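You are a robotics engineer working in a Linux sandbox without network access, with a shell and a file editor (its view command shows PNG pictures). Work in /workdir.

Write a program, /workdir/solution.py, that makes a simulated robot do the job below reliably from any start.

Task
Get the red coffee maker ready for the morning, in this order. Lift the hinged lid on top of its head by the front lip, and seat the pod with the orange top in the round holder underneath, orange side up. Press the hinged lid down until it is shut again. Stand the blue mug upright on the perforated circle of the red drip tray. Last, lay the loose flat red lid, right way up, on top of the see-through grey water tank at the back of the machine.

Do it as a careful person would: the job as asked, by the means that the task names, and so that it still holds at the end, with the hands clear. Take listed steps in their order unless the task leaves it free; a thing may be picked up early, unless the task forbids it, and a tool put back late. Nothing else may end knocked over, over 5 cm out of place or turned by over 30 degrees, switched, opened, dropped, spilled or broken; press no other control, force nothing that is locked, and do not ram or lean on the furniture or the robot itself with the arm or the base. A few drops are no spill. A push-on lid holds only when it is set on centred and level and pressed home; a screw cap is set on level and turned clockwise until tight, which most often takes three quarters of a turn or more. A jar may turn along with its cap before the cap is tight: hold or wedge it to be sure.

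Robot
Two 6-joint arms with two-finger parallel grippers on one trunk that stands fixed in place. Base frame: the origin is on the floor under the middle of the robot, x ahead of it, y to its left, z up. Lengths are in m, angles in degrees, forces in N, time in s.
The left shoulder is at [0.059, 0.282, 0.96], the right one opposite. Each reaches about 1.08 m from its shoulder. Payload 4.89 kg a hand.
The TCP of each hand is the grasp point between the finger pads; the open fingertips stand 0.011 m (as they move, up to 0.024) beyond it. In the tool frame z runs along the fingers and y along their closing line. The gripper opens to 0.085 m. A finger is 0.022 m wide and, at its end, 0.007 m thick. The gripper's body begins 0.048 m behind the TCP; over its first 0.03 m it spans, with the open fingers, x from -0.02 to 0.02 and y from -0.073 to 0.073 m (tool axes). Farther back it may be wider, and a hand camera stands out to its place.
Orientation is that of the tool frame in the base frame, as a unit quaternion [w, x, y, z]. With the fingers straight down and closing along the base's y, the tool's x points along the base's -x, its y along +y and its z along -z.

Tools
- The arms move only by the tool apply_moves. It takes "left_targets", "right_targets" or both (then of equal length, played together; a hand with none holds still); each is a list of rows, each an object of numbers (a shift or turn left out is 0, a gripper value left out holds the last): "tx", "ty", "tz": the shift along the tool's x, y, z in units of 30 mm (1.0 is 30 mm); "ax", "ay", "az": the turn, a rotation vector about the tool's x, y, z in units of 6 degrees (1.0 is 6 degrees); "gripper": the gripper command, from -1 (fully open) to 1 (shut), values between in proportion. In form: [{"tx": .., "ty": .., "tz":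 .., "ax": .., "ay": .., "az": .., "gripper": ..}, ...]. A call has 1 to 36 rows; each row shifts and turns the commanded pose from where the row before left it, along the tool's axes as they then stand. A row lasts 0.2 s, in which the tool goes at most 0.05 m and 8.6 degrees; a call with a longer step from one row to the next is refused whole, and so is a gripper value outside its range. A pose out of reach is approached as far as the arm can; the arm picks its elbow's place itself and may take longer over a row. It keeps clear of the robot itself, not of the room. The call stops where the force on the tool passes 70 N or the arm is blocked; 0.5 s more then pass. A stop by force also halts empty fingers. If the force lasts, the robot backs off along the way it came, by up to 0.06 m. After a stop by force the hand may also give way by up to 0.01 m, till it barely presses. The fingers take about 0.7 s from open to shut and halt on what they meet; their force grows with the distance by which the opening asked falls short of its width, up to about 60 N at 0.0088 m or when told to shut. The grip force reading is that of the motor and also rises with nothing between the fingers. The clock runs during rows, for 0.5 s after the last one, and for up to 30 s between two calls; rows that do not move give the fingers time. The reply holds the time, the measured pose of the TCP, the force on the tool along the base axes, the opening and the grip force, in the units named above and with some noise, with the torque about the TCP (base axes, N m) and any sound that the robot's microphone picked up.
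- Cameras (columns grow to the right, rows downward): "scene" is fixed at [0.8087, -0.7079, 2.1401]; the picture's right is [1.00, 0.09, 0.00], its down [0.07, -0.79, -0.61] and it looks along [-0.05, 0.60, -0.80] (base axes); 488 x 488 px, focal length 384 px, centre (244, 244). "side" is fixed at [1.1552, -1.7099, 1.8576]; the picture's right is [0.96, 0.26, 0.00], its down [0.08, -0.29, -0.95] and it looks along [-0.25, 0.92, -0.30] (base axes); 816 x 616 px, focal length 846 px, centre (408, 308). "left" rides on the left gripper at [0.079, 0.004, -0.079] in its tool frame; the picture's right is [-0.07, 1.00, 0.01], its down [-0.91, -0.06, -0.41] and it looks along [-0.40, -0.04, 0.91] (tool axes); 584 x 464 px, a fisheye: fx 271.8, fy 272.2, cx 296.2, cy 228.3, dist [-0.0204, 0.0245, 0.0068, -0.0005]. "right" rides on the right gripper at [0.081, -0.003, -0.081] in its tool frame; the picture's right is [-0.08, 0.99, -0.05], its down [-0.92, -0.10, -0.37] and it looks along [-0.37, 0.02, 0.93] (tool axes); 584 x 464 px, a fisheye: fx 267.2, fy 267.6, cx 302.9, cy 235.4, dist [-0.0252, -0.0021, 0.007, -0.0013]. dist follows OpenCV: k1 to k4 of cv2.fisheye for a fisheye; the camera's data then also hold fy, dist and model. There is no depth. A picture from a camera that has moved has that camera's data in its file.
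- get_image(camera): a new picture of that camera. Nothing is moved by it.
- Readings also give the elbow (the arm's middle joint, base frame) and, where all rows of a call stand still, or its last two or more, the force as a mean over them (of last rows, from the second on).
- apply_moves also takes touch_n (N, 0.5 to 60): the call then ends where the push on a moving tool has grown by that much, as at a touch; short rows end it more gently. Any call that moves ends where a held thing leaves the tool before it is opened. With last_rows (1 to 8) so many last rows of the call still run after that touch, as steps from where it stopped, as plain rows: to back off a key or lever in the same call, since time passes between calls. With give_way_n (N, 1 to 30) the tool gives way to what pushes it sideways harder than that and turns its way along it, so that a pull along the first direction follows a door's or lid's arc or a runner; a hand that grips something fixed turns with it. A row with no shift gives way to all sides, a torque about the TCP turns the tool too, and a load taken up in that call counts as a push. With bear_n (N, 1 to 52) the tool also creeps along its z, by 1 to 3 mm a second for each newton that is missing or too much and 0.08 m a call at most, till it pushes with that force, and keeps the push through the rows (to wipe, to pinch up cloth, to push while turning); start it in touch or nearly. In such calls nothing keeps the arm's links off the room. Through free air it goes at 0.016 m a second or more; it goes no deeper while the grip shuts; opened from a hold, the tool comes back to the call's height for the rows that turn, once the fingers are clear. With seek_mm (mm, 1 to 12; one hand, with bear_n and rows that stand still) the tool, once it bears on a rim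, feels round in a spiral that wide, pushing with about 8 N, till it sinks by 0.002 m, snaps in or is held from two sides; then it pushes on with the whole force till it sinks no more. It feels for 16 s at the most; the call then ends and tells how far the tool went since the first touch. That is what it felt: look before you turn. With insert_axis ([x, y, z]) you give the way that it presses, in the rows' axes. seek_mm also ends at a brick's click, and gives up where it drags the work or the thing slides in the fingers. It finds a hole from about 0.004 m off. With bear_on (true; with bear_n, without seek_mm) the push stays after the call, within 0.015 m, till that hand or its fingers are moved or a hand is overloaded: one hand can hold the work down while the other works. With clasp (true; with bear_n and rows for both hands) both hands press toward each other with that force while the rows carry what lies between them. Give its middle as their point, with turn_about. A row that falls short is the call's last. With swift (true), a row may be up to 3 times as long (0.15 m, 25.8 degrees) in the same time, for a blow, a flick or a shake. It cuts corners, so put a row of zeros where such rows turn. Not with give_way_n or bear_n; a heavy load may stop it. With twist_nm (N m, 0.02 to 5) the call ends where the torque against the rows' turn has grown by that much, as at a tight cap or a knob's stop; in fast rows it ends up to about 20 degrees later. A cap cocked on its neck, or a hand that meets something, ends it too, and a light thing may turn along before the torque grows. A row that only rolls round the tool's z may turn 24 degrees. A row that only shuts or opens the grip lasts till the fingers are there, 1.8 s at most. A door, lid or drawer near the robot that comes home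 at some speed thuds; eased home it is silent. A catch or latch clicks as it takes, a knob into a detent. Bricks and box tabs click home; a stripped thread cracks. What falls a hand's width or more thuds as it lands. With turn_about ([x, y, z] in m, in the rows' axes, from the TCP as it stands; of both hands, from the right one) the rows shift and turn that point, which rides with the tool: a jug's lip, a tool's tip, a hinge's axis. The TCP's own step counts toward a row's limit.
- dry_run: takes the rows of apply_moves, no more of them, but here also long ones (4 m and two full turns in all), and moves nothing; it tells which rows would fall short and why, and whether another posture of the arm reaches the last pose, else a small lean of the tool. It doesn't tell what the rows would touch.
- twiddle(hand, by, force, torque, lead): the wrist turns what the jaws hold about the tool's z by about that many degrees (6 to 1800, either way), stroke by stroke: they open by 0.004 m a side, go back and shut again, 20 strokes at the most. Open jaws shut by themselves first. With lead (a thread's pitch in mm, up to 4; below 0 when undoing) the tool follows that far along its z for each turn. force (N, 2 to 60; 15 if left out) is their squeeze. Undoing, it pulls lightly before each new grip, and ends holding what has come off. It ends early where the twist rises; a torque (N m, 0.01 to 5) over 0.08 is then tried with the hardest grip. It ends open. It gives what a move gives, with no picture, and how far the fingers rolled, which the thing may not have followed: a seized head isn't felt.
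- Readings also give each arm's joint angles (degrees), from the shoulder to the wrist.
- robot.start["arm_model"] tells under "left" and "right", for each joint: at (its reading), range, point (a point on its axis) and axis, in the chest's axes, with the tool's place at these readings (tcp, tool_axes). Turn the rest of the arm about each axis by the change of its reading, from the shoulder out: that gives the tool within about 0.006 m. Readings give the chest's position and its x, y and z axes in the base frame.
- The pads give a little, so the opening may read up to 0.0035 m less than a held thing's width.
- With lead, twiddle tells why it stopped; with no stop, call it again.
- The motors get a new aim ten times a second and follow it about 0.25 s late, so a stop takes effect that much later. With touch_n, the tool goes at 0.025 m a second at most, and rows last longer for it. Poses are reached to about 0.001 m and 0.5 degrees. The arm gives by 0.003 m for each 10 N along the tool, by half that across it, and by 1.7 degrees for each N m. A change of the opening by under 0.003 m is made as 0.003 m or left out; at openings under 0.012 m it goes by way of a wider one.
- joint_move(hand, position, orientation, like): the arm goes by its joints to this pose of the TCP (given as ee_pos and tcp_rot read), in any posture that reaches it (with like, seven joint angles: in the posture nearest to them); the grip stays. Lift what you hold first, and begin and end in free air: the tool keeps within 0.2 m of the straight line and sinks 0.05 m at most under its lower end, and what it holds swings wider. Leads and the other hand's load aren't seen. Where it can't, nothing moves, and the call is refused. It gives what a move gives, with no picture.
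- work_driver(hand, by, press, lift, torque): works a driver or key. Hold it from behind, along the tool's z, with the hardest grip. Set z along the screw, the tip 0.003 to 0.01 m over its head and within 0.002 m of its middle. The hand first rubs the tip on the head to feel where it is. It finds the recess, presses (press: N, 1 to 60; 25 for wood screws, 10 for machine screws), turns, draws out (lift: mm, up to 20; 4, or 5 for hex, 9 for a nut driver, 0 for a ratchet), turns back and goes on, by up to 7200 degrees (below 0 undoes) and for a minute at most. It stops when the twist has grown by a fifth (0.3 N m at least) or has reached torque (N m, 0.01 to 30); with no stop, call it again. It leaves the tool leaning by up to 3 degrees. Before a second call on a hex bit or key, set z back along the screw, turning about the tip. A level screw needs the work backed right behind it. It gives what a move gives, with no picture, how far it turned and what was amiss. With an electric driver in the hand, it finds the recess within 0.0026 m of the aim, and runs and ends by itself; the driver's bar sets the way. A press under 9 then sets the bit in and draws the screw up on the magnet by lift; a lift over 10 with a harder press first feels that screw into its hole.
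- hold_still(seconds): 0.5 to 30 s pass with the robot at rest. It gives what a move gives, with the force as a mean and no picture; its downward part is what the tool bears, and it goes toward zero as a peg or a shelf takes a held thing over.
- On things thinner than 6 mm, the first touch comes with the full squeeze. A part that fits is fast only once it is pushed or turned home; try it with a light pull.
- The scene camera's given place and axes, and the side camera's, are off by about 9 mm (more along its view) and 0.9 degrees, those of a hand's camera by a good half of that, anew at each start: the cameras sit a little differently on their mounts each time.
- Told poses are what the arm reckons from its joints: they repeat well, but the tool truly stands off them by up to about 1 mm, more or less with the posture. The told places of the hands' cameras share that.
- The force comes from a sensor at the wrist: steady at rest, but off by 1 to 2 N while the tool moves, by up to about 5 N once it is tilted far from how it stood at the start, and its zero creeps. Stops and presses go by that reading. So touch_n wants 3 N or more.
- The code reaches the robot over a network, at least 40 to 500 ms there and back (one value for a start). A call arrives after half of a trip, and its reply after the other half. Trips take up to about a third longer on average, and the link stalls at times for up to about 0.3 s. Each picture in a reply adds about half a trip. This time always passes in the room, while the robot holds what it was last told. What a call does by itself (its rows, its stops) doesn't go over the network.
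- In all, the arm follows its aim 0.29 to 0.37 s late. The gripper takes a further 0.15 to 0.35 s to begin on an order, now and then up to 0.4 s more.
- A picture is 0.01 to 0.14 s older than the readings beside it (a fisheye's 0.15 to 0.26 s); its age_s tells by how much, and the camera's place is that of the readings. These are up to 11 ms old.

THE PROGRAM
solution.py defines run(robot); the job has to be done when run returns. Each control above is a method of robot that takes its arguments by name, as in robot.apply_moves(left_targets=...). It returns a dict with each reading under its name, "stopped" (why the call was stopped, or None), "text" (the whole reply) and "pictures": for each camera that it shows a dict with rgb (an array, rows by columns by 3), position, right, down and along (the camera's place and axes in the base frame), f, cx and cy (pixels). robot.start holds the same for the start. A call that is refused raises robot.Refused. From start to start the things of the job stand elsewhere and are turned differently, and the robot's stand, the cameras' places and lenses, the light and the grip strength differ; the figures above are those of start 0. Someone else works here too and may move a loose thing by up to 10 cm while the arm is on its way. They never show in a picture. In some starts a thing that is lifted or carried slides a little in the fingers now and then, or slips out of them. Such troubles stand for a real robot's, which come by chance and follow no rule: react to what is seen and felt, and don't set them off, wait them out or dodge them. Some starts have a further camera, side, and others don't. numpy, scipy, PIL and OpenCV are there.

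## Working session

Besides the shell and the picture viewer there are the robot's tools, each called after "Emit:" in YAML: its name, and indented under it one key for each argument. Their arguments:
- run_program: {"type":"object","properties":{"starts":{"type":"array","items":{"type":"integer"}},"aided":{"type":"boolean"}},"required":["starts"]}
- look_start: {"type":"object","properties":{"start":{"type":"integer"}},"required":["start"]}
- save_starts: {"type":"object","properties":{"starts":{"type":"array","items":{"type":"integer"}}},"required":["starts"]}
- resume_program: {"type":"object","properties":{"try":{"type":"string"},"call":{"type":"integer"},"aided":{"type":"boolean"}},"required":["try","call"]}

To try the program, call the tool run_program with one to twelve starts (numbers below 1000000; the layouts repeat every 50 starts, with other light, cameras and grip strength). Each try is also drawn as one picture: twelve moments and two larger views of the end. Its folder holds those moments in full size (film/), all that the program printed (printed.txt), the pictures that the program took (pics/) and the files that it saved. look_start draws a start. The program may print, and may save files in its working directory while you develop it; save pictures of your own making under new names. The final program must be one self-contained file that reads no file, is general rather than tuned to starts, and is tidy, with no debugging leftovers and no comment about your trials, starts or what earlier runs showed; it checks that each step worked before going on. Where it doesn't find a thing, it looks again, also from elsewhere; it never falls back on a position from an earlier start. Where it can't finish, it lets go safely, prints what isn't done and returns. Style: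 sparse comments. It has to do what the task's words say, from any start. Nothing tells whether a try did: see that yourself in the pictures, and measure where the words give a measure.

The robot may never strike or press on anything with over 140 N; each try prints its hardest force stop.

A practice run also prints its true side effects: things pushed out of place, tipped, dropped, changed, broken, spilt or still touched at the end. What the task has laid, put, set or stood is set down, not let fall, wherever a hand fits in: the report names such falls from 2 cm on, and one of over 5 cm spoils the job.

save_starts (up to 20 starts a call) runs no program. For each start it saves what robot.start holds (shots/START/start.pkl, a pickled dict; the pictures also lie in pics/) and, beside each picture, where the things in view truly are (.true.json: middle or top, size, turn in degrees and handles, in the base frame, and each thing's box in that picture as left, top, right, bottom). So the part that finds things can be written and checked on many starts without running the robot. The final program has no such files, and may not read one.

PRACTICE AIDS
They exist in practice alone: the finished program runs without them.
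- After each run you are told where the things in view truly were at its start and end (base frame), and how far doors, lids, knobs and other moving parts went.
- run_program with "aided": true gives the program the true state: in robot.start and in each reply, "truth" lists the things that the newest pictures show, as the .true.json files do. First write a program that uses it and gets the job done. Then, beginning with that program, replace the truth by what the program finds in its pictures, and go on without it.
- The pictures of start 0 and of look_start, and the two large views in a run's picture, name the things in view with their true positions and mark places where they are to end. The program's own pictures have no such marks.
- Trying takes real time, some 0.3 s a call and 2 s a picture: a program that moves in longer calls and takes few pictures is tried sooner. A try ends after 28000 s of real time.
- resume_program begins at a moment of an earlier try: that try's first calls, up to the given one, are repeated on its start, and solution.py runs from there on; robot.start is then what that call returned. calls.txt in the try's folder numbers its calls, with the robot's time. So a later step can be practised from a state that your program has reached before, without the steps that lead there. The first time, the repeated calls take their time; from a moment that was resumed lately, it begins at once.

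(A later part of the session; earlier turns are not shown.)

View /workdir/dev/m1.png

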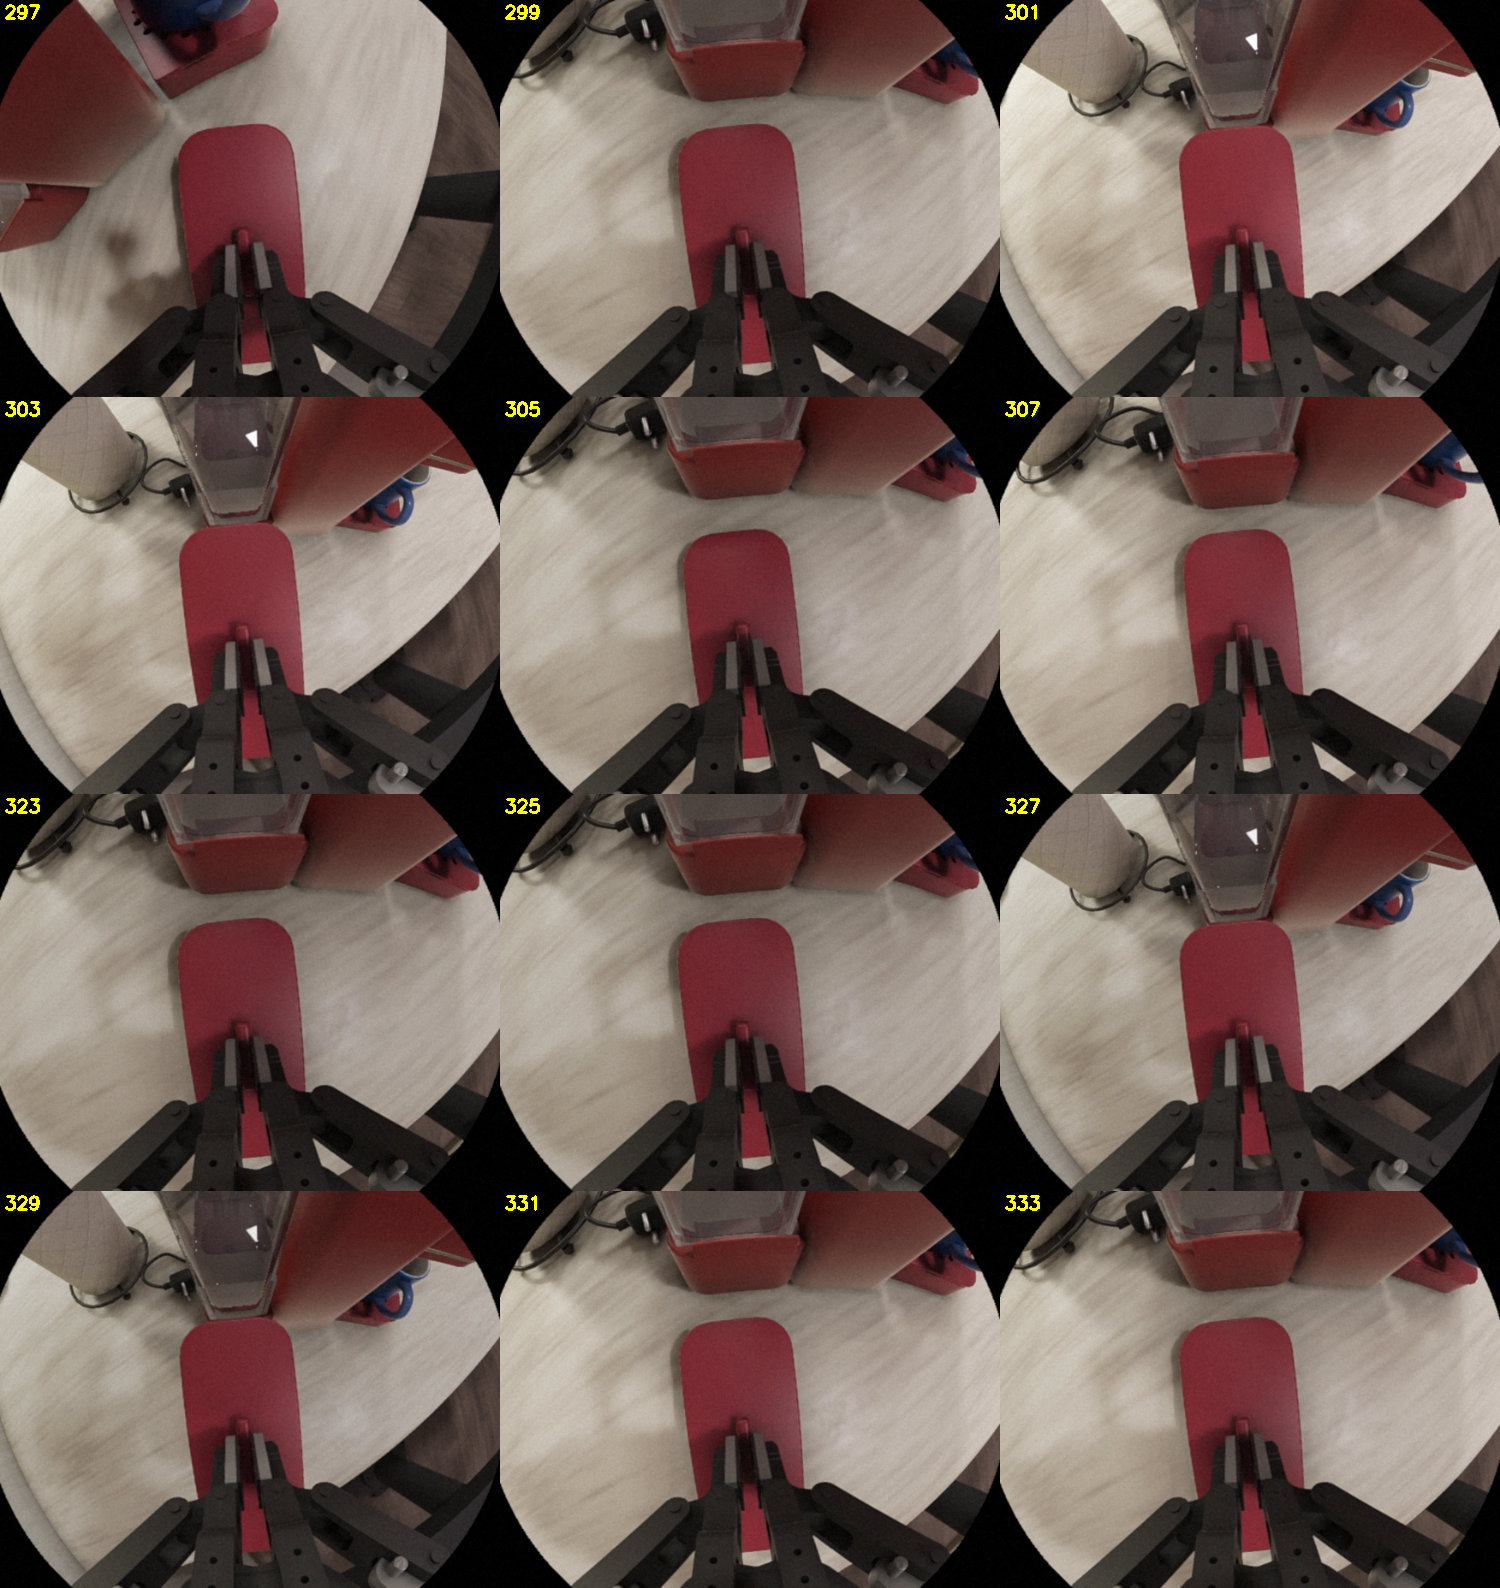

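```bash
cd /workdir/dev; cat parts/70_carry.py; cat run_part.py
```

```text
    # ------------------------------------------------------------ carrying

    def carry_path(self, plan, thing, held, start, end):
        """Stretches of the held thing's poses from start to end, low over the counter for as long as may be."""
        arm, hand, balls = plan.arm, hand_balls(plan.grasp.width, tips=False), thing.balls()
        space, roomier = self.space(without=thing), self.space(without=thing, top=-0.03)

        def coordinates(T):
            return np.concatenate([T[:3, 3] * 100, np.degrees(rotvec(T[:3, :3] @ end[:3, :3].T))])

        def poses(line):
            T = np.tile(np.eye(4), (len(line), 1, 1))
            T[:, :3, 3] = line[:, :3] / 100
            T[:, :3, :3] = Rotation.from_rotvec(line[:, 3:], degrees=True).as_matrix() @ end[:3, :3]
            return T

        def clearance(line):
            T = poses(line)
            centres = balls[:, :3] @ T[:, :3, :3].transpose(0, 2, 1) + T[:, None, :3, 3]
            return np.minimum(arm.rate(T @ inverse(held), space, hand)[0], (roomier.distance(centres) - balls[:, 3]).min(1))

        def shafts(bottom, top):
            """The best places near the top for going straight up or down, as pairs (low, high)."""
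            shifts = np.vstack([np.zeros(3)] + [CIRCLE[::2] * distance for distance in (11, 14, 17, 20, 23)])
            highs = top + np.pad(shifts, ((0, 0), (0, 3)))
            costs = np.linalg.norm(shifts, axis=1) + 200 * self.machine.exposure(highs[:, :3] / 100)
            highs, fall = highs[np.argsort(costs)], (bottom - top) * (0, 0, 1, 0, 0, 0)
            for part in np.linspace(1, 0, 12):
                highs = highs[clearance(highs + part * fall) > 0.024] if len(highs) else highs
            return [(high + fall, high) for high in highs[:2]]

        def through(stops):
            lower, upper = np.min(stops, 0) - (15, 15, 0, 0, 0, 25), np.max(stops, 0) + (15, 15, 18, 0, 0, 25)
            stretches = []
            for a, b in zip(stops, stops[1:]):
                corners = find_path(clearance, a, b, lower, upper, 0.022)
                if corners is None:
                    return []
                line = np.vstack([line_between(c, d)[1:] for c, d in zip(corners, corners[1:])])
                stretches += np.array_split(poses(line), len(line) // 8 + 1)
            return stretches

        first, last = coordinates(start), coordinates(end)
        if (clearance(np.array([first, last])) < (-0.02, -0.004)).any():
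            return []
        climb = last[2] - first[2]
        ways = shafts(first, last) if climb > 10 else [pair[::-1] for pair in shafts(last, first)] if climb < -10 else []
        return next(filter(None, (through([first, *way, last]) for way in (*ways, ()))), [])

    def plans(self, thing, source, goals):
        """The ways to take the thing and set it down at one of the goals, best first."""
        space, grasps, goals, plans = self.space(without=thing), thing.grasps(), np.array(goals), []
        roomier, lift, rise = self.space(thing, top=-0.03), self.lift_at(thing, source), self.lift_at(thing, goals[0])

        def rate(arm, poses, width, height):
            stages = np.stack([poses, poses @ pose((0, 0, -HOVER)), pose(UP * height) @ poses], 1)
            usable = np.flatnonzero(np.abs(poses[:, 2, 1]) < 0.22)
            usable = usable[(arm.kin.slack(arm.kin.solve(stages[usable])) > 4).reshape(-1, 3).all(1)]
            hand = np.vstack([hand_balls(width, tips=False), hand_balls(width + WIDER, tips=False)[5:]])
            clear, q = arm.rate(stages[usable], space, hand)
            clear, q = clear.reshape(-1, 3).min(1), q.reshape(-1, 3, 6)
            cost = 5 * shortfall(clear, 0.02) + 5 * shortfall(arm.kin.slack(q).min(1), 18) + 2 * (clear < thing.sway)
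            good = (clear > 0.002) & (np.ptp(q, axis=1).max(1) < 50)
            return usable[good], cost[good], q[good, 0]

        for arm in self.arms.values():
            for width in sorted({grasp.width for grasp in grasps}):
                alike = [grasp for grasp in grasps if grasp.width == width]
                tools = np.array([grasp.T for grasp in alike])
                picks, pick_cost, pick_q = rate(arm, source @ tools, width, lift)
                tips = np.array([apply(T, fingertips(width + WIDER)) for T in source @ tools[picks]]).reshape(-1, 8, 3)
                pick_cost += 8 * shortfall(np.maximum(roomier.distance(tips).min(1), 0), 0.003) * (not self.raised(source))
                for end, cost, q in zip(*rate(arm, (goals[None] @ tools[picks, None]).reshape(-1, 4, 4), width, rise)):
                    i, goal = divmod(end, len(goals))
                    grasp, swing = alike[picks[i]], np.abs(q - pick_q[i]).max()
                    if swing < 170:
                        plans.append(Plan(grasp.cost + pick_cost[i] + cost + swing / 90, arm, grasp, goals[goal]))
        return sorted(plans, key=lambda plan: plan.cost)

    def plan_transfer(self, thing, source, goals):
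        plans = self.plans(thing, source, goals)
        for plan in plans[:3] + plans[3::max(len(plans) // 12, 1)][:6]:
            if self.carry_path(plan, thing, inverse(plan.grasp.T), self.over(thing, source), self.over(thing, plan.goal)):
                return plan
        return None

    def free_spots(self, thing, spots):
        """Those of the poses on the counter where the thing has room."""
        space, balls = self.space(without=thing), thing.balls()
        outline = np.vstack([ball[:3] * (1, 1, 0) + CIRCLE[::3] * ball[3] + UP * 0.025 for ball in balls])
        return [spot for spot in spots if self.machine.on_counter(apply(spot, outline), 0.055)
                and space.distance(apply(spot, outline)).min() > 0.024]

    def stopovers(self, thing):
        m = self.machine
        places = apply(m.along_counter, np.array(list(product((-0.2, -0.12, -0.04), (-0.3, -0.4, -0.5), (0,)))) * m.scale)
        return self.free_spots(thing, [pose(place, turn(UP, yaw)) for place in places for yaw in thing.stopover_yaws])

    def plan_righting(self, pod):
        """The way to stand the fallen pod up on a free spot, or else to lay it so that this can be done next."""
        spots = sorted(self.stopovers(pod), key=lambda spot: apart(spot, pod.T)[0])[:4]
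        plan = self.plan_transfer(pod, pod.T, [T for spot in spots for T in spun(spot, pod.yaws)])
        if plan and plan.cost < 6:
            return plan
        for spot in spots:
            handy = [T for T in spot @ pod.lying if any(p.cost < 4 for p in self.plans(pod, T, spun(spot, pod.yaws)))]
            laying = handy and self.plan_transfer(pod, pod.T, [U for T in handy for U in spun(T, pod.yaws)])
            if laying and laying.cost < min(plan.cost if plan else 9, 9):
                return laying
        return plan if plan and plan.cost < 9 else None

    def drag_out(self, thing):
        """Draws a thing that the fingers can't get round into the open, under their shut tips."""
        space, roomier = self.space(without=thing), self.space(without=thing, top=-0.1)
        middle = apply(thing.T, UP * thing.height / 2)
        way = max(CIRCLE, key=lambda way: roomier.distance(middle + np.outer((0.01, 0.025, 0.04, 0.06), way)).sum()) * 0.06
        crest = np.array([*middle[:2], apply(thing.T, thing.body)[:, 2].max()])
        poses = [pose(crest - min(fingertips(0) * (1, 0, 1) @ R.T, key=lambda corner: corner[2]), R)
                 for R in (tool_axes(azimuth, tilt, 180) for azimuth in range(0, 360, 15) for tilt in (15, 30, 45, 60))]
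        courses = np.array([[backed(shifted(T, UP * 0.008), HOVER), shifted(T, UP * 0.008), T, shifted(T, way)] for T in poses])
        clear = {arm: arm.rate(courses, space, hand_balls(0, tips=False))[0].reshape(-1, 4).min(1) for arm in self.arms.values()}
        arm = max(clear, key=lambda arm: clear[arm].max())
        if clear[arm].max() > 0.002:
            hover, above, contact, _ = courses[clear[arm].argmax()]
            self.park(arm.other)
            arm.travel(hover, self.space(), gap=0)
            if not arm.follow([above], 0.025, touch_n=5) and arm.follow([shifted(contact, -UP * 0.012)], 0.005, touch_n=4):
                self.note("PUT drag", arm.force, (arm.tcp[:3, 3] - contact[:3, 3]) * 1000)
                arm.follow([shifted(arm.tcp, way)], 0.025, touch_n=12)
            arm.follow([backed(shifted(arm.tcp, UP * 0.008), HOVER)], 0.05)

    def plan_stopover(self, thing, goals, limit):
        """The way to a free spot on the counter from which the thing gets to its goal at under that cost."""
        ranked = []
        for spot in self.stopovers(thing):
            onward = [plan for plan in self.plans(thing, spot, goals)[:1] if plan.cost < limit]
            alike = spun(spot, thing.symmetry)
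            there = onward and self.plans(thing, thing.T, alike)[:1]
            if there:
                ranked.append((2 * onward[0].cost + there[0].cost, alike))
        for _, alike in sorted(ranked, key=lambda entry: entry[0])[:8]:
            plan = self.plan_transfer(thing, thing.T, alike)
            if plan and self.plan_transfer(thing, plan.goal, goals):
                return plan
        return None

    def cover_for(self, thing):
        """What may hide the thing, or can't be told from it by its colour."""
        m = self.machine
        if thing is self.mug and np.linalg.norm(thing.T[:3, 3] - self.tray.circle()) < 0.08:
            return m.parts()[1:3]
        return m.parts() + m.bulk() + self.tray.parts() if thing.colour == "red" else []

    def still_there(self, arm, thing, within):
        """The thing's pose in a new picture, or None if it is not where it was."""
        view = self.picture(arm.side)
        if thing.fallen() or thing.facing(view) < 0.22:
            return thing.T
        if thing.facing(view) < 0.42:
            shown = view.paint(placed(thing.T, thing.parts(thing.size))) > view.hidden(self.cover_for(thing))
            if view.mask(thing.colour)[shown].sum() >= 0.15 * shown.sum():
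                return thing.T
        else:
            fit = fit_standing(thing, thing.T, [view], self.cover_for(thing), (22, 15, 10, 6, 4, 3), resize=False)
            self.note("hover", fit, apart(fit.T, thing.T))
            if fit.share > 0.6 * thing.least_share and apart(fit.T, thing.T)[0] < within:
                return fit.T
        if thing.missed_at is not None and apart(thing.missed_at, thing.T)[0] < 0.006:
            return thing.T  # found here again since, so it only shows badly from this side
        thing.missed_at = thing.T
        return None

    def pick(self, plan, thing):
        arm, grasp = plan.arm, plan.grasp
        self.park(arm.other)
        arm.travel(backed(thing.T @ grasp.T, HOVER), self.space(), gap=grasp.width + WIDER)
        hover, seen = arm.tcp, self.still_there(arm, thing, 0.012)
        if seen is None:
            raise Trouble(f"the {thing.name} is no longer where it was")
        thing.T = seen if thing is self.tank_lid else pose(seen[:3, 3], thing.T[:3, :3])
        self.note("pick", thing)
        arm.follow([backed(thing.T @ grasp.T, 0.045), thing.T @ grasp.T], 0.025, touch_n=5)
        self.note("down", arm.force, apart(arm.tcp, thing.T @ grasp.T))
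        if apart(arm.tcp, thing.T @ grasp.T)[0] > 0.005 or self.still_there(arm, thing, 0.007) is None:
            arm.follow([hover], 0.08)
            raise Trouble(f"the fingers did not get round the {thing.name}")
        thing.held = thing.first_hold = inverse(arm.tcp) @ thing.T
        arm.grip(grasp.width - thing.squeeze)
        if arm.read("gripper_force") < 10:
            arm.grip(grasp.width - thing.squeeze - 0.003)
        self.note("gripped", arm.gap, arm.read("gripper_force"), arm.force)
        self.check_hold(plan, thing, standing=True)
        thing.first_hold = thing.held
        arm.follow([shifted(arm.tcp, UP * self.lift_at(thing, thing.T))], 0.06)
        self.check_hold(plan, thing)

    def raised(self, T):
        return T[2, 3] > self.machine.counter + (0.025 if lean_of(T) < 120 else 0.06)

    def lift_at(self, thing, T):
        return thing.rise if self.raised(T) else LIFT

    def over(self, thing, T):
        return shifted(T, UP * self.lift_at(thing, T))

    def check_hold(self, plan, thing, standing=False):
        """Measures how the thing sits in the fingers; gives the picture."""
        arm = plan.arm
        thing.T = arm.tcp @ thing.held
        view = self.picture(arm.side)
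        pinch = pose(apply(arm.tcp, UP * (tip_reach(plan.grasp.width) - 0.01)), turn(UP, heading(arm.tcp[:, 1]) - 90))
        guess = thing.T if thing.has_slid() else arm.tcp @ thing.first_hold
        play = np.multiply(thing.play, (1, 1, 0.2, 0.05, 0.05, 1) if standing else 1)
        fits = [fit_pose(thing, shifted(guess, -UP * sunk), [view], self.cover_for(thing), pinch, play)
                for sunk in ((0,) if standing else (0, 0.012, 0.024))]
        fit = max(fits, key=lambda fit: fit.share * (1.35 if fit is fits[0] else 1))
        self.note("hold", fit, fit.values * np.repeat([1000, 1], 3), arm.gap, arm, (thing, fit.T))
        seen = fit.share > 0.6 * thing.least_share
        if seen:
            thing.T, thing.held = fit.T, inverse(arm.tcp) @ fit.T
        slack = arm.gap < plan.grasp.width - thing.squeeze + 0.001
        if arm.gap < 0.001 or slack and (not seen or thing.has_slid()):
            self.release(plan, thing)
            raise Trouble(f"the {thing.name} is not in the hand")
        return view

    def carry(self, plan, thing, end, fussy=False):
        """Takes the held thing over end, the last bit by feel; gives a picture from there.

        If fussy, it gives up where the thing has slid in the fingers and the counter is nearer than the end.
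        """
        arm, view = plan.arm, None
        for _ in range(3):
            stretches = self.carry_path(plan, thing, thing.held, thing.T, self.over(thing, end))
            for i, stretch in enumerate(stretches):
                ahead = 0.02 * sum(map(len, stretches[i:]))
                if fussy and thing.has_slid() and ahead > thing.T[2, 3] - self.machine.counter + 0.05:
                    return None
                path = [arm.tcp, *stretch @ inverse(thing.held)]
                felt = path[1:][-thing.steps_by_feel:] if stretch is stretches[-1] else []
                free = path[1:len(path) - len(felt)]
                stopped = free and arm.follow(free, 0.15, 30) or felt and arm.follow(felt, 0.025, 20, touch_n=6)
                if stopped:
                    passed = int(np.argmin([apart(T, arm.tcp)[0] for T in path]))
                    arm.follow([path[max(passed - 1, 0)]], 0.04)
                view = self.check_hold(plan, thing)
                if stopped:
                    self.note("carry stopped", stopped)
                    break
            else:
                return view if stretches else None
        return None

    def lower(self, arm, thing, goal, offsets=()):
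        """Lowers the thing until it bears, if too early then at the offsets too; tells whether it got down."""
        def above(height):
            return shifted(goal @ pose((*offset, 0)), UP * height) @ inverse(thing.held)

        drop = thing.drop * self.raised(goal)
        for offset in ((0, 0), *offsets):
            height = max(thing.T[2, 3] - goal[2, 3], drop + 0.005) + 0.003 * any(offset)
            arm.follow([shifted(arm.tcp, UP * 0.003 * any(offset)), above(height)], 0.03)
            if not arm.follow([above(drop + 0.009)], 0.02, touch_n=5):
                arm.follow([above(drop - 0.004)], 0.005, touch_n=3.5)
            thing.T = arm.tcp @ thing.held
            self.note("lowered", self.reply["stopped"], arm.force, (thing.T[:3, 3] - goal[:3, 3]) * 1000, thing)
            if thing.T[2, 3] - goal[2, 3] < 2 * drop + 0.0045 or arm.gap < 0.001:
                return True
        return False

    def put_down(self, plan, thing):
        """Lowers the held thing to the nearest free spot on the counter, unless it has sunk onto it."""
        if thing.T[2, 3] < self.machine.counter + 0.005 and lean_of(thing.T) < 8:
            return
        below = pose((*thing.T[:2, 3], self.machine.counter), turn(UP, heading(thing.T[:, 0])))
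        spots = [below] + [shifted(below, way * far) for far in (0.03, 0.06, 0.1, 0.15, 0.21, 0.28) for way in CIRCLE[::4]]
        for spot in self.free_spots(thing, spots):
            tool = spot @ inverse(thing.held)
            clear, _ = plan.arm.rate([tool, backed(tool, HOVER)], self.space(without=thing),
                                     hand_balls(plan.grasp.width + WIDER, tips=False))
            if clear.min() > 0.005 and self.carry(plan, thing, spot):
                self.lower(plan.arm, thing, spot)
                return
        plan.arm.follow([shifted(plan.arm.tcp, UP * (self.machine.counter - thing.T[2, 3]))], 0.025, touch_n=5)
        thing.T = plan.arm.tcp @ thing.held

    def release(self, plan, thing):
        thing.held = None
        plan.arm.grip(plan.grasp.width + 0.7 * WIDER)
        plan.arm.follow([backed(plan.arm.tcp, HOVER)], 0.06)

    def transfer(self, thing, goal_now, fussy):
        """Takes the thing to goal_now(view), or to a stopover if no good grasp leads there."""
        goal = goal_now()
        goals = spun(goal, thing.yaws)
        plan = direct = None if thing.fallen() else self.plan_transfer(thing, thing.T, goals)
        if thing.fallen():
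            plan = self.plan_righting(thing)
        elif direct is None or direct.cost > 5.5:
            plan = self.plan_stopover(thing, goals, direct.cost - 2 if direct else np.inf) or direct
        if plan is None:
            if thing is not self.mug and not self.raised(thing.T):
                self.drag_out(thing)
            raise Trouble(f"no grasp takes the {thing.name} to its place")
        self.note("plan", thing.name, plan.cost, plan.arm.side, plan is not direct, 180 - lean_of(plan.grasp.T), plan.grasp.width)
        self.plan = plan
        self.pick(plan, thing)
        view = self.carry(plan, thing, plan.goal, fussy)
        if view is None:
            self.note("PUT DOWN")
            self.put_down(plan, thing)
        elif plan is direct:
            seat = goal_now(view) @ inverse(goal) @ plan.goal
            if not self.lower(plan.arm, thing, seat, thing.offsets) and thing is self.pod and fussy:
                self.note("PUT back")
                plan.arm.follow([self.over(thing, seat) @ inverse(thing.held)], 0.04)
                self.check_hold(plan, thing)
                self.put_down(plan, thing)
        else:
            self.lower(plan.arm, thing, plan.goal)
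        self.release(plan, thing)

    def pod_goal(self, view=None):
        if view is not None:
            self.recheck_machine([view], placed(self.pod.T, self.pod.parts(None)))
        return pose(self.machine.at(Machine.HOLDER), self.machine.T[:3, :3])

    def tray_is_gone(self, view):
        mug = [apply(self.mug.T, np.vstack([ball[:3] + 1.2 * ball[3] * BALL for ball in self.mug.balls()]))]
        shown = view.paint(self.tray.parts()) > view.hidden(self.machine.parts() + mug)
        return view.mask("red")[shown].sum() < 0.7 * shown.sum()

    def mug_goal(self, view=None):
        if view is not None and self.tray_is_gone(view) and self.tray_is_gone(self.picture("scene")):
            self.let_go()
            self.recheck_tray()
            raise Trouble("the drip tray is no longer where it was")
        return pose(self.tray.circle(), self.machine.T[:3, :3])

    def tank_goal(self, view=None):
        return pose(self.machine.at(Machine.TANK_TOP - UP * TankLid.SKIRT), self.machine.T[:3, :3])

    def inspect(self, thing, goal):
        """Measures the thing at its goal; tells whether it is there at all."""
        arm, target = self.plan.arm, goal[:3, 3] + UP * thing.seen_at
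        views = [self.picture(arm.side)]
        views += filter(None, (self.look_from_base(target, elevation, 0.24, swing, [arm]) for swing, elevation in thing.sights))
        thing.T = pose(goal[:3, 3], turn(UP, heading(thing.T[:, 0])))
        fit = fit_pose(thing, thing.T, views, self.cover_for(thing), pose(target), (0.01, 0.01, 0.005, 6, 6, 6))
        self.note("inspect", fit, (fit.T[:3, 3] - goal[:3, 3]) * 1000, (thing, fit.T))
        thing.T = fit.T
        return fit.share > 0.6 * thing.least_share

    def bring(self, thing, goal_now):
        at_goal, why = False, f"the {thing.name} does not sit right"
        for attempt in range(10):
            if not at_goal:
                self.locate(thing)
            try:
                self.transfer(thing, goal_now, fussy=attempt < 7)
            except Trouble as trouble:
                why = str(trouble)
                self.note("TROUBLE", why)
                self.let_go()
            goal = goal_now()
            at_goal = apart(thing.T, goal)[0] < 0.08 and self.inspect(thing, goal)
            if at_goal and thing.sits_at(goal):
                return
        raise Trouble(why)

    def let_go(self):
        for thing in self.things:
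            if thing.held is not None:
                self.put_down(self.plan, thing)
                self.release(self.plan, thing)

    def clear_hands(self):
        for step in (self.let_go, *(partial(self.park, arm) for arm in self.arms.values())):
            try:
                step()
            except MISHAPS as trouble:
                print(f"A hand is not clear: {trouble}")

    def steps(self):
        return [("find the coffee maker", self.survey),
                ("lift the hinged lid", self.open_lid),
                ("seat the pod", lambda: self.bring(self.pod, self.pod_goal)),
                ("shut the hinged lid", self.shut_lid),
                ("stand the mug on the tray", self.stand_mug),
                ("lay the lid on the tank", lambda: self.bring(self.tank_lid, self.tank_goal))]

    def stand_mug(self):
        self.recheck_tray()
        self.bring(self.mug, self.mug_goal)

    def work(self):
        steps, setbacks = self.steps(), 0
        while steps and setbacks < 3:
            try:
                steps[0][1]()
                steps, setbacks = steps[1:], 0
            except MISHAPS as trouble:
                print(f"Could not {steps[0][0]}: {trouble}")
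                setbacks += 1
                self.clear_hands()
        self.clear_hands()
        print("Not done: " + ", ".join(name for name, _ in steps) if steps else "The coffee maker is ready.")


def run(robot):
    Job(robot).work()
```

```bash
cd /workdir/dev; cat parts/60_job.py; cat x_dbg.py; cat build.sh
```

```text
# ---------------------------------------------------------------- the job

def shortfall(value, wanted):
    """0 at or above the wanted value, rising to 1 at zero."""
    return np.clip(1 - value / wanted, 0, None) ** 2


def backed(T, distance):
    return T @ pose((0, 0, -distance))


class Job:
    def __init__(self, robot):
        self.robot = robot
        self.reply = dict(robot.start)
        self.mounts = {name: np.zeros(6) for name in robot.start["pictures"]}
        self.arms = {side: Arm(side, self) for side in SIDES}
        self.machine = self.tray = self.main = self.plan = None
        self.things = []
        self.caution, self.clicks = 0.0, 0

    def call(self, control, **arguments):
        try:
            reply = getattr(self.robot, control)(**arguments)
        except self.robot.Refused as refusal:
            raise Trouble(f"{control} was refused: {refusal}") from refusal
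        self.reply.update(reply)
        self.clicks += "click" in reply["text"]
        return reply

    def space(self, without=None, lid=True, top=0.0):
        """What to keep clear of; top lowers the counter."""
        space = Space()
        chest = pose(self.reply["chest position"])
        space.add(chest, (-0.2, -0.6, -1.0), (0.2, 0.6, -0.14))
        space.add(chest, (-0.2, -0.1, -1.0), (0.1, 0.1, 0.75))
        space.extra = self.caution
        if self.machine is not None:
            self.machine.add_to(space, lid, top)
            self.tray.add_to(space)
        for thing in self.things:
            if thing is not without and thing.T is not None:
                thing.add_to(space)
        return space

    def park(self, arm):
        if np.abs(arm.joints[1:5] - REST[1:5]).max() > 3:
            options = np.array([(swing, *REST[1:]) for swing in (-10, -25, 5, -40)])
            clear = arm.clearance(options, self.space(), alone=True)
            arm.travel(options[np.argmax(np.minimum(clear, 0.06))], self.space())

    def nearest_arms(self, point):
        return sorted(self.arms.values(), key=lambda arm: np.linalg.norm(arm.kin.base - point))

    # ------------------------------------------------------------ looking

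    def picture(self, name):
        picture = self.call("get_image", camera=name)["pictures"][name]
        balls = []
        for arm in self.arms.values():
            centres, radii = arm.kin.balls(arm.joints, hand_balls(arm.gap))
            balls += list(np.column_stack([centres[0], radii + 0.005])[:ARM_BALLS + 3 if arm.side == name else None])
        arm = self.arms.get(name)
        return View(name, picture, self.mounts[name], arm and arm.tcp, arm and arm.gap, balls)

    def viewpoint(self, arm, target, azimuth, elevation, distance, margin=0.035, unlike=()):
        """(cost, joint angles) for the reachable view of the target that is nearest to the wanted one."""
        wanted = level(azimuth) * np.cos(np.radians(elevation)) + UP * np.sin(np.radians(elevation))
        rolls = np.array([pose(R=turn(UP, roll) @ turn((1, 0, 0), -11)) for roll in range(0, 360, 30)]) @ inverse(arm.eye)
        poses, costs = [], []
        for a in azimuth + np.array([0, -15, 15, -32, 32, -55, 55]):
            for e in np.clip(elevation + np.array([0, -12, 12, -26]), 0, 85):
                R = tool_axes(a + 180, 90 - e)
                for factor in (1.0, 0.85, 1.25, 1.6):
                    poses.append(pose(target - R[:, 2] * distance * factor, R) @ rolls)
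                    costs += [np.linalg.norm(R[:, 2] + wanted) * 3 + abs(np.log(factor)) * 4] * len(rolls)
        poses = np.vstack(poses)
        clear, q = arm.rate(poses, self.space(), hand_balls(FULL_GAP))
        costs = costs + np.abs(q - arm.joints).max(1) / 150 + shortfall(arm.kin.slack(q), 12)
        for view in unlike:
            costs += np.clip(poses[:, :3, 0] @ view.tcp[:3, 0], 0, 1) * 1.2
        costs[clear < margin] = np.inf
        return costs.min(), q[np.argmin(costs)]

    def look(self, arm, target, azimuth, elevation, distance, **options):
        """A picture of the target from about that direction, or None if the arm can't get there."""
        cost, q = self.viewpoint(arm, target, azimuth, elevation, distance, **options)
        if not np.isfinite(cost):
            return None
        self.park(arm.other)
        arm.travel(q, self.space(), gap=FULL_GAP)
        return self.picture(arm.side)

    def look_from_base(self, target, elevation, distance, swing=0.0, arms=None, **options):
        for arm in arms or self.nearest_arms(target):
            view = self.look(arm, target, heading(arm.kin.base - target) + swing, elevation, distance, **options)
            if view is not None:
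                return view
        return None

    def first_sight(self):
        for _ in range(2):
            for name in ("scene", "side", *SIDES):
                if name in self.mounts:
                    view = self.picture(name)
                    machine = guess_machine(view)
                    if machine is not None:
                        return machine, view
            for arm in self.arms.values():
                self.park(arm)
        raise Trouble("no camera shows the coffee maker")

    def survey(self):
        """Measures the machine and the tray, and with them how the cameras truly sit."""
        rough = [self.picture(side) for side in SIDES]
        for view in rough:
            view.mount[:] = mount_from_fingers(view)
        expected = {name: mount.copy() for name, mount in self.mounts.items()}
        machine, first = self.first_sight()
        machine, views, middle = place_machine(machine, rough + [first], first), [], (0.02, -0.02, 0.17)
        self.main = arm = self.nearest_arms(machine.at(middle))[0]
        for swing, elevation in ((-10, 30), (45, 35), (-20, 10), (5, 58), (55, 15)):
            self.machine, self.tray = machine, Tray(machine)
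            self.caution = (0.06, 0.035, 0.02)[min(len(views), 2)]
            view = self.look_from_base(machine.at(middle), elevation, 0.32 + 3 * self.caution, swing, [arm], unlike=views[-2:])
            views += [view] if view else []
            if len(views) <= 2:
                machine = place_machine(machine, views + rough + [first] * (len(views) < 2))
            if len(views) == 2:
                machine = find_lid_angle(machine, views)
        if len(views) < 2:
            raise Trouble("no hand can get a view of the coffee maker")
        machine = find_lid_angle(place_machine(machine, views), views)
        aim_camera(first, machine)
        views, tray = views + rough + [first], Tray(machine)
        for reaches in ((16, 12, 9, 7, 5), (8, 5, 4, 3, 2.5, 2.5)):
            machine, fit = fit_machine(machine, tray, views, [0.03, 0.03, 0.03, 8.0, 0.04, 5.0], reaches, expected)
            tray, _ = fit_tray(machine, Tray(machine), views, search=True)
        self.machine, self.tray = machine, tray
        self.note("survey", fit)
        if fit.share < 0.35:
            raise Trouble("the pictures don't fit the coffee maker's shape")
        self.caution = 0.0
        self.things = self.pod, self.mug, self.tank_lid = [kind(machine.scale) for kind in (Pod, Mug, TankLid)]
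        for thing in self.things:
            fits = [fit for view in views if (fit := find_thing(thing, view, machine, tray))]
            if fits:
                thing.T = max(fits, key=lambda fit: fit.count).T

    def recheck_machine(self, views, cover=(), lid_moved=False):
        """It stands loose, so its place is measured anew; tells whether it was found."""
        if lid_moved:
            self.machine = find_lid_angle(self.machine, views)
        for reaches, spread in (((7, 5, 3, 2.5), 0.001), ((35, 25, 18, 12, 8, 5, 3, 2.5), 0.02)):
            spreads = [spread, spread, 1e-5, 400 * spread, 1e-5, 4.0]
            machine, fit = fit_machine(self.machine, self.tray, views, spreads, reaches, cover=cover)
            if fit.share > 0.45:
                self.machine = machine
                self.note("recheck", fit)
                return True
        self.note("recheck failed", fit)
        return False

    def recheck_tray(self):
        views = [self.look_from_base(self.tray.circle(), 35, 0.3, swing, [self.main]) for swing in (0, 35)]
        tray, fit = fit_tray(self.machine, self.tray, [*filter(None, views), self.picture("scene")], search=True)
        self.note("tray", fit, (tray.circle() - self.tray.circle()) * 1000)
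        if fit.share > 0.35:
            self.tray = tray

    def check_lid(self):
        """The hinged lid's angle."""
        before = self.machine
        view = self.look(self.main, before.at((0, -0.04, 0.28)), before.yaw - 155, 12, 0.3)
        views = [self.picture("scene"), view or self.picture(self.main.side)]
        if not self.recheck_machine(views, lid_moved=True) or apart(before.T, self.machine.T)[0] > 0.012:
            self.note("PUT resurvey")
            self.clear_hands()
            self.survey()
        return self.machine.angle

    def notice_moves(self, view, but):
        for thing in self.things[self.things.index(but) + 1:]:
            fit = find_thing(thing, view, self.machine, self.tray)
            if fit and (thing.T is None or apart(fit.T, thing.T)[0] > 0.025 and fit.share > 1.4 * thing.least_share):
                self.note("NOTICED", thing.name, fit, (thing, fit.T))
                thing.T = fit.T

    def likely_places(self, thing):
        for name in ("scene", *SIDES):
            view = self.picture(name)
            self.notice_moves(view, thing)
            fit = find_thing(thing, view, self.machine, self.tray)
            if fit:
                yield fit.T[:3, 3]
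            if name == "scene" and thing.T is not None:
                yield thing.T[:3, 3]
            yield from hints(thing, view, self.machine, self.tray)[:2]
        for v in (-0.35, -0.65, -0.95, -0.1, 0.2):
            yield apply(self.machine.along_counter, np.array([-0.12, v, 0]) * self.machine.scale)

    def locate_fallen(self, view):
        pod = self.pod
        pixel = spot_fallen(pod, view, self.machine, self.space(without=pod))
        if pixel is None:
            return False
        middles = [view.on_plane(pixel, z + pod.height / 2) for z in (self.machine.counter, self.tray.circle()[2])]
        pod.T = pose(middles[0])
        views = [self.look_from_base(middles[0], elevation, 0.23, swing) for swing, elevation in ((-50, 45), (0, 75), (50, 45))]
        score, pod.T = fit_fallen(pod, [view, *filter(None, views)], middles - UP * pod.height / 2)
        self.note("LYING", score * 100, pod)
        return score > 0.45

    def locate(self, thing):
        """Finds the thing on the counter and measures it from close by."""
        for tries, place in enumerate(self.likely_places(thing)):
            swing = (0, 35, -35)[tries % 3]
            for _ in range(2):
                target = np.array([*place[:2], self.machine.counter + thing.seen_at])
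                view = self.look_from_base(target, 48, 0.29, swing)
                fit = view and find_thing(thing, view, self.machine, self.tray)
                if not fit:
                    break
                thing.T, moved, place = fit.T, np.linalg.norm((fit.T[:3, 3] - place)[:2]), fit.T[:3, 3]
                if moved < 0.08:
                    break
            if fit:
                if thing is self.mug:
                    views = [view] + [self.look_from_base(target, elevation, 0.28, swing + 35, [self.arms[view.name]]) or view
                                      for elevation in (25, 78)]
                    fit = fit_standing(thing, fit.T, views[:2], [], (9, 6, 4, 3, 2.5))
                    thing.size = fit.size
                    thing.T = turn_to_handle(thing, fit.T, views + [self.picture("scene")])
                self.note("located", fit, thing)
                return
            if view and thing is self.pod and self.locate_fallen(view):
                return
        thing.T = None
        raise Trouble(f"the {thing.name} is nowhere to be seen")

    # ------------------------------------------------------------ the hinged lid

    def best_course(self, courses, gap):
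        """Of the courses (cost, lid angles, tool poses), the poses that the arm follows with most ease."""
        m, arm, best = self.machine, self.main, (np.inf, None)
        space, hand, lid = self.space(lid=False), hand_balls(gap, tips=False), Space()
        lid.add(np.eye(4), (-0.049, -0.124, 0.297), (0.049, 0.0, 0.345), 0.025, m.scale)
        for cost, angles, poses in courses:
            clear, q = arm.rate([backed(poses[0], 0.05), *poses, backed(poses[-1], 0.05)], space, hand)
            if clear.min() < 0.004 or np.abs(np.diff(q, axis=0)).max() > 50:
                continue
            off_lid = min((lid.distance(apply(inverse(m.lid_frame(angle)) @ T, hand[:5, :3])) - hand[:5, 3]).min()
                          for angle, T in zip(angles, poses))
            cost += 2 * shortfall(arm.kin.slack(q).min(), 12) + 2 * shortfall(min(off_lid, clear.min()), 0.02)
            if off_lid > 0.004 and cost < best[0]:
                best = cost, poses
        if best[1] is None:
            raise Trouble("the hinged lid is out of reach")
        self.note("course", best[0])
        return best[1]

    def sweeps(self, point, contact, rolls, angles, pitches):
        """Courses that keep a point of the fingers on a point of the lid while it turns.

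        The tool comes in from the front left and is pitched about the hinge's direction;
        pitches holds (first, last, cost) options. contact gives the finger point from the tool's axes.
        """
        m = self.machine
        places = [apply(m.lid_frame(angle), point * m.scale) for angle in angles]
        for azimuth, roll, (first, last, cost) in product(range(20, 101, 10), rolls, pitches):
            R = tool_axes(azimuth, 90, roll)
            poses = [pose(place, m.T[:3, :3] @ turn((-1, 0, 0), pitch) @ R) @ pose(-contact(R))
                     for place, pitch in zip(places, np.linspace(first, last, len(angles)))]
            yield cost + abs(azimuth - 70) / 30, angles, poses

    def reach_in(self, poses, gap):
        """Brings the fingers to the lid; tells whether they got there."""
        arm = self.main
        self.park(arm.other)
        arm.travel(backed(poses[0], 0.05), self.space(), gap=gap)
        arm.follow([backed(poses[0], 0.01)], 0.025, touch_n=5)
        arm.follow(poses, 0.008, touch_n=5)
        self.note("in", arm.force, apart(arm.tcp, poses[-1]))
        return apart(arm.tcp, poses[-1])[0] < 0.004

    def lift_lip(self, higher):
        """Slips one finger under the lip, twists it to free the catch (a pull would tip the machine) and lifts."""
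        m, arm, gap, twist = self.machine, self.main, 0.08, 45.0
        first = m.angle * (m.angle > 1.5)
        angles = [first, first, *np.linspace(first, 41, 9)]
        stages = [(-0.013, -0.0015, 0), (0, 0, 0)] + [(0, 0, twist)] * 9

        def course(azimuth, roll):
            R = tool_axes(azimuth, 90, roll)
            tip = m.RECESS * m.scale + level(azimuth - 90) * 0.011 + UP * higher
            lower_tip = pose((0, -np.sign(R[2, 1]) * (gap / 2 + 0.0035), tip_reach(gap)))
            poses = [m.lid_frame(angle) @ pose(tip + depth * R[:, 2] + up * UP, R @ turn(UP, -twisted)) @ inverse(lower_tip)
                     for angle, (depth, up, twisted) in zip(angles, stages)]
            return abs(azimuth - 52) / 10, angles, poses

        poses = self.best_course((course(*way) for way in product((42, 47, 52, 57), (-90, 90))), gap)
        if self.reach_in(poses[:2], gap):
            fingertip = apply(poses[1], (0, -np.sign(poses[1][2, 1]) * (gap / 2 + 0.0035), 0))
            about = pose(fingertip, poses[1][:3, :3])
            twisting = [T @ inverse(about) @ poses[1] for T in spun(about, np.linspace(0, -twist, 16))]
            unloaded = arm.force[2]
            arm.follow(twisting, 0.02, 12)
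            self.note("twisted", arm.force)
            caught = arm.force[2] < unloaded - 7.5 or arm.follow(poses[3:], 0.02, touch_n=10)
            self.note("swept", arm.force, apart(arm.tcp, poses[-1]))
            if caught and apart(arm.tcp, twisting[-1])[0] < 0.02:
                self.note("PUT untwist")
                arm.follow(twisting[::-1], 0.02, 12)

    def raise_lid(self):
        """Pushes the half open lid on from below its lip."""
        def on_tips(R):
            return np.array([0.009 * R[1, 0] / max(abs(R[1, 0]), 0.2), -0.002 * np.sign(R[2, 1]), tip_reach(0)])

        pitches = [(pitch, pitch, abs(pitch - 10) / 20) for pitch in (10, 0, -10)]
        angles = np.linspace(self.machine.angle - 4, 76, 9)
        poses = self.best_course(self.sweeps(Machine.LIP, on_tips, (-90, 90), angles, pitches), 0)
        if self.reach_in(poses[:1], 0):
            self.main.follow(poses[1:], 0.025, touch_n=8)

    def open_lid(self):
        for higher in (0, 0.0015, -0.0015, 0.003, -0.003, 0, 0):
            if self.machine.angle > 69:
                return
            if self.machine.angle < 25:
                self.lift_lip(higher)
            else:
                self.raise_lid()
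            self.main.follow([backed(self.main.tcp, 0.05)], 0.06)
            self.check_lid()
        raise Trouble("the hinged lid does not open")

    def shut_lid(self):
        """Leads the lid down with the side of the shut fingers and presses until the catch takes."""
        def on_side(R):
            return np.array([-np.sign(R[2, 0]) * (0.011 + Machine.BAR_RADIUS * self.machine.scale), 0, tip_reach(0) - 0.015])

        arm = self.main
        for step in (0.002, 0.004, 0.007):
            m, clicks = self.machine, self.clicks
            pitches = [(max(m.angle + lead, 5), 5, (27 - lead) / 25) for lead in (22, 7, -8, -23, -35)]
            poses = self.best_course(self.sweeps(m.BAR, on_side, (0, 180), np.linspace(m.angle + 7, 5, 14), pitches), 0)
            stopped = not self.reach_in(poses[:1], 0) or arm.follow(poses[1:], 0.025, touch_n=12)
            pushed = np.zeros(3)
            while not stopped and self.clicks == clicks and pushed[2] > -0.06:
                shift = arm.force * (1e-4, 1e-4, 0) * (arm.force[2] > 15) - UP * step
                stopped = arm.follow([shifted(arm.tcp, shift)])
                pushed += shift
            self.note("pressed", arm.force, pushed * 1000, (arm.tcp[:3, 3] - poses[-1][:3, 3]) * 1000)
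            if not stopped:  # the arm has given way, so its aim lies deeper than it reads
                arm.follow([shifted(arm.tcp, -pushed)], 0.03)
            self.note("eased", arm.force)
            arm.follow([shifted(arm.tcp, UP * 0.014), backed(shifted(arm.tcp, UP * 0.017), 0.05)], 0.05)
            if self.check_lid() < (0.8 if self.clicks == clicks else 2.0):
                return
        raise Trouble("the hinged lid does not stay shut")

import pickle, time, traceback
np.set_printoptions(precision=4,suppress=True,linewidth=200)
NAMES={'pod':'mild coffee pod','mug':'mug','tank lid':'water tank lid'}
class DJob(Job):
    def __init__(self,robot):
        self.truth={}; self.shots=[]; self.ncall=0; self.logf=open('log.txt','w'); self.take(robot.start); self.events=[]
        super().__init__(robot)
    def take(self,r):
        t=r.get('truth') or []
        if isinstance(t,dict): t=t.get('things',[])
        seen=set()
        for x in t:
            if x['name'] in seen: continue
            if x['name']=='mug' and 'mug' in self.truth and np.abs(np.sort(x['size'])-np.sort(self.mugsize)).max()>0.0015 and x['tilt']==0 and np.linalg.norm(np.array(x['centre'])-self.truth['mug']['centre'])>0.1: continue
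            if x['name']=='mug' and 'mug' not in self.truth: self.mugsize=x['size']
            seen.add(x['name']); self.truth[x['name']]=x
    def call(self,control,**kw):
        self.ncall+=1
        r=super().call(control,**kw); self.take(r)
        for l in r['text'].split('\n'):
            if any(w in l for w in ('sound','click','thud','heard')): self.note('SOUND',l)
        if 'out of reach' in r['text']: self.note('REACH',[l for l in r['text'].split('\n') if 'out of reach' in l][0])
        if r.get('stopped') and 'as much as was asked' not in r['stopped']: self.note('STOP',r['stopped'])
        return r
    def picture(self,name):
        v=super().picture(name); v.index=len(self.shots)
        self.shots.append(dict(name=name,picture=self.reply['pictures'][name],tcp=v.tcp,gap=v.gap,arms=v.arms,truth=dict(self.truth),call=self.ncall,
            machine=None if self.machine is None else self.machine.values,tray=None if self.tray is None else self.tray.values,things=[(t.T,t.size) for t in self.things]))
        return v
    def err(self,th,T):
        t=self.truth.get(NAMES[th.name])
        if t is None or T is None: return f'{th.name} at {np.round(T[:3,3],3)} lean {lean_of(T):.0f} {th.size}' if T is not None else ''
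        c=apply(T,(0.02*th.k if th.name=='mug' else 0,0,th.height/2)); dy=wrap(heading(T[:,0])-t['yaw'])
        return f"{th.name} err {np.round((c-t['centre'])*1000,1)} yaw {0 if th.name=='pod' else wrap(2*dy)/2 if th.name!='mug' else dy:.1f} lean {lean_of(T):.1f}/{t['tilt']}"+(f" size {np.round((th.size*(2,1)-t['size'][1:])*1000,1)}" if th.name=='mug' else '')
    def note(self,what,*a):
        out=[]
        for x in a:
            if isinstance(x,Fit): out.append(f'fit {x.share:.2f}/{x.count}')
            elif isinstance(x,Arm):
                th=a[-1][0]; t=self.truth.get(NAMES[th.name])
                if t:
                    c=apply(inverse(x.tcp),t['centre'])
                    if self.lastnote=='gripped': self.c0=c
                    out.append(f'SLID {np.linalg.norm(c-self.c0)*1000:.1f}' if np.linalg.norm(c-self.c0)>0.0025 else '')
            elif isinstance(x,Thing): out.append(self.err(x,x.T))
            elif isinstance(x,tuple) and len(x) and isinstance(x[0],Thing): out.append(self.err(*x))
            elif isinstance(x,str): out.append('TOUCH' if 'as much as was asked' in x else x[:160])
            elif x is None or isinstance(x,(bool,np.bool_)): out.append(str(x))
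            else: out.append(' '.join(str(np.round(np.array(x,float),4 if np.abs(x).min()<0.1 and np.size(x)<3 else 1)).split()))
        if what in ('survey','recheck','recheck failed'):
            m=self.machine; L=self.truth.get('coffee maker lid')
            out.append(f'angle {m.angle:.1f}')
            if L: out.append(f"/{L['now']} err {np.round((m.at(m.HINGE)-L['pivot'])*1000,1)} yaw {wrap(m.yaw-heading(-np.array(L['axis']))):.1f}")
            elif what!='survey': out.append(f'moved {np.round((m.values-self.m0)[[0,1,3]]*(1000,1000,1),1)}')
            if what=='survey':
                self.m0=m.values
                if L: out.append(f"z0 {(m.counter-self.truth['mug']['foot_top_z'][0])*1000:.1f} circle {np.round((self.tray.circle()-self.truth['drip tray']['top'])*1000,1)}")
                else: out.append(str(m.values))
        self.lastnote=what
        print(f"[{self.ncall} p{len(self.shots)-1} {self.reply['t']:.0f}s]",what,*out,file=self.logf,flush=True)

def run(robot):
    job=DJob(robot)
    try:
        job.work()
    except Exception:
        print(traceback.format_exc()[-90:]); print(traceback.format_exc()[-700:],file=job.logf,flush=True)
    T=job.truth
    if T:
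        try:
            mug=T['mug']; c=np.array(mug['centre'])-level(mug['yaw'])*(job.mugsize[0]-job.mugsize[1])/2
            d=lambda a,b: round(float(np.hypot(*(np.array(a)-b)[:2])*1000),1)
            job.note('FINAL',f"lid {T['coffee maker lid']['now']} mug {d(c,T['drip tray']['top'])}/{mug['tilt']} tank {d(T['water tank lid']['centre'],T['coffee maker water tank']['centre'])}/{T['water tank lid']['tilt']} yaw {wrap(job.machine.yaw-job.m0[3]):.1f}")
        except Exception as e: job.note('FINAL',repr(e))
    pickle.dump(dict(shots=job.shots,mounts=job.mounts),open('shots.pkl','wb'))
#!/bin/bash
# usage: build.sh file...   (concatenates into solution.py)
cd /workdir/dev; cat "$@" > /workdir/solution.py; python3 -m py_compile /workdir/solution.py
```

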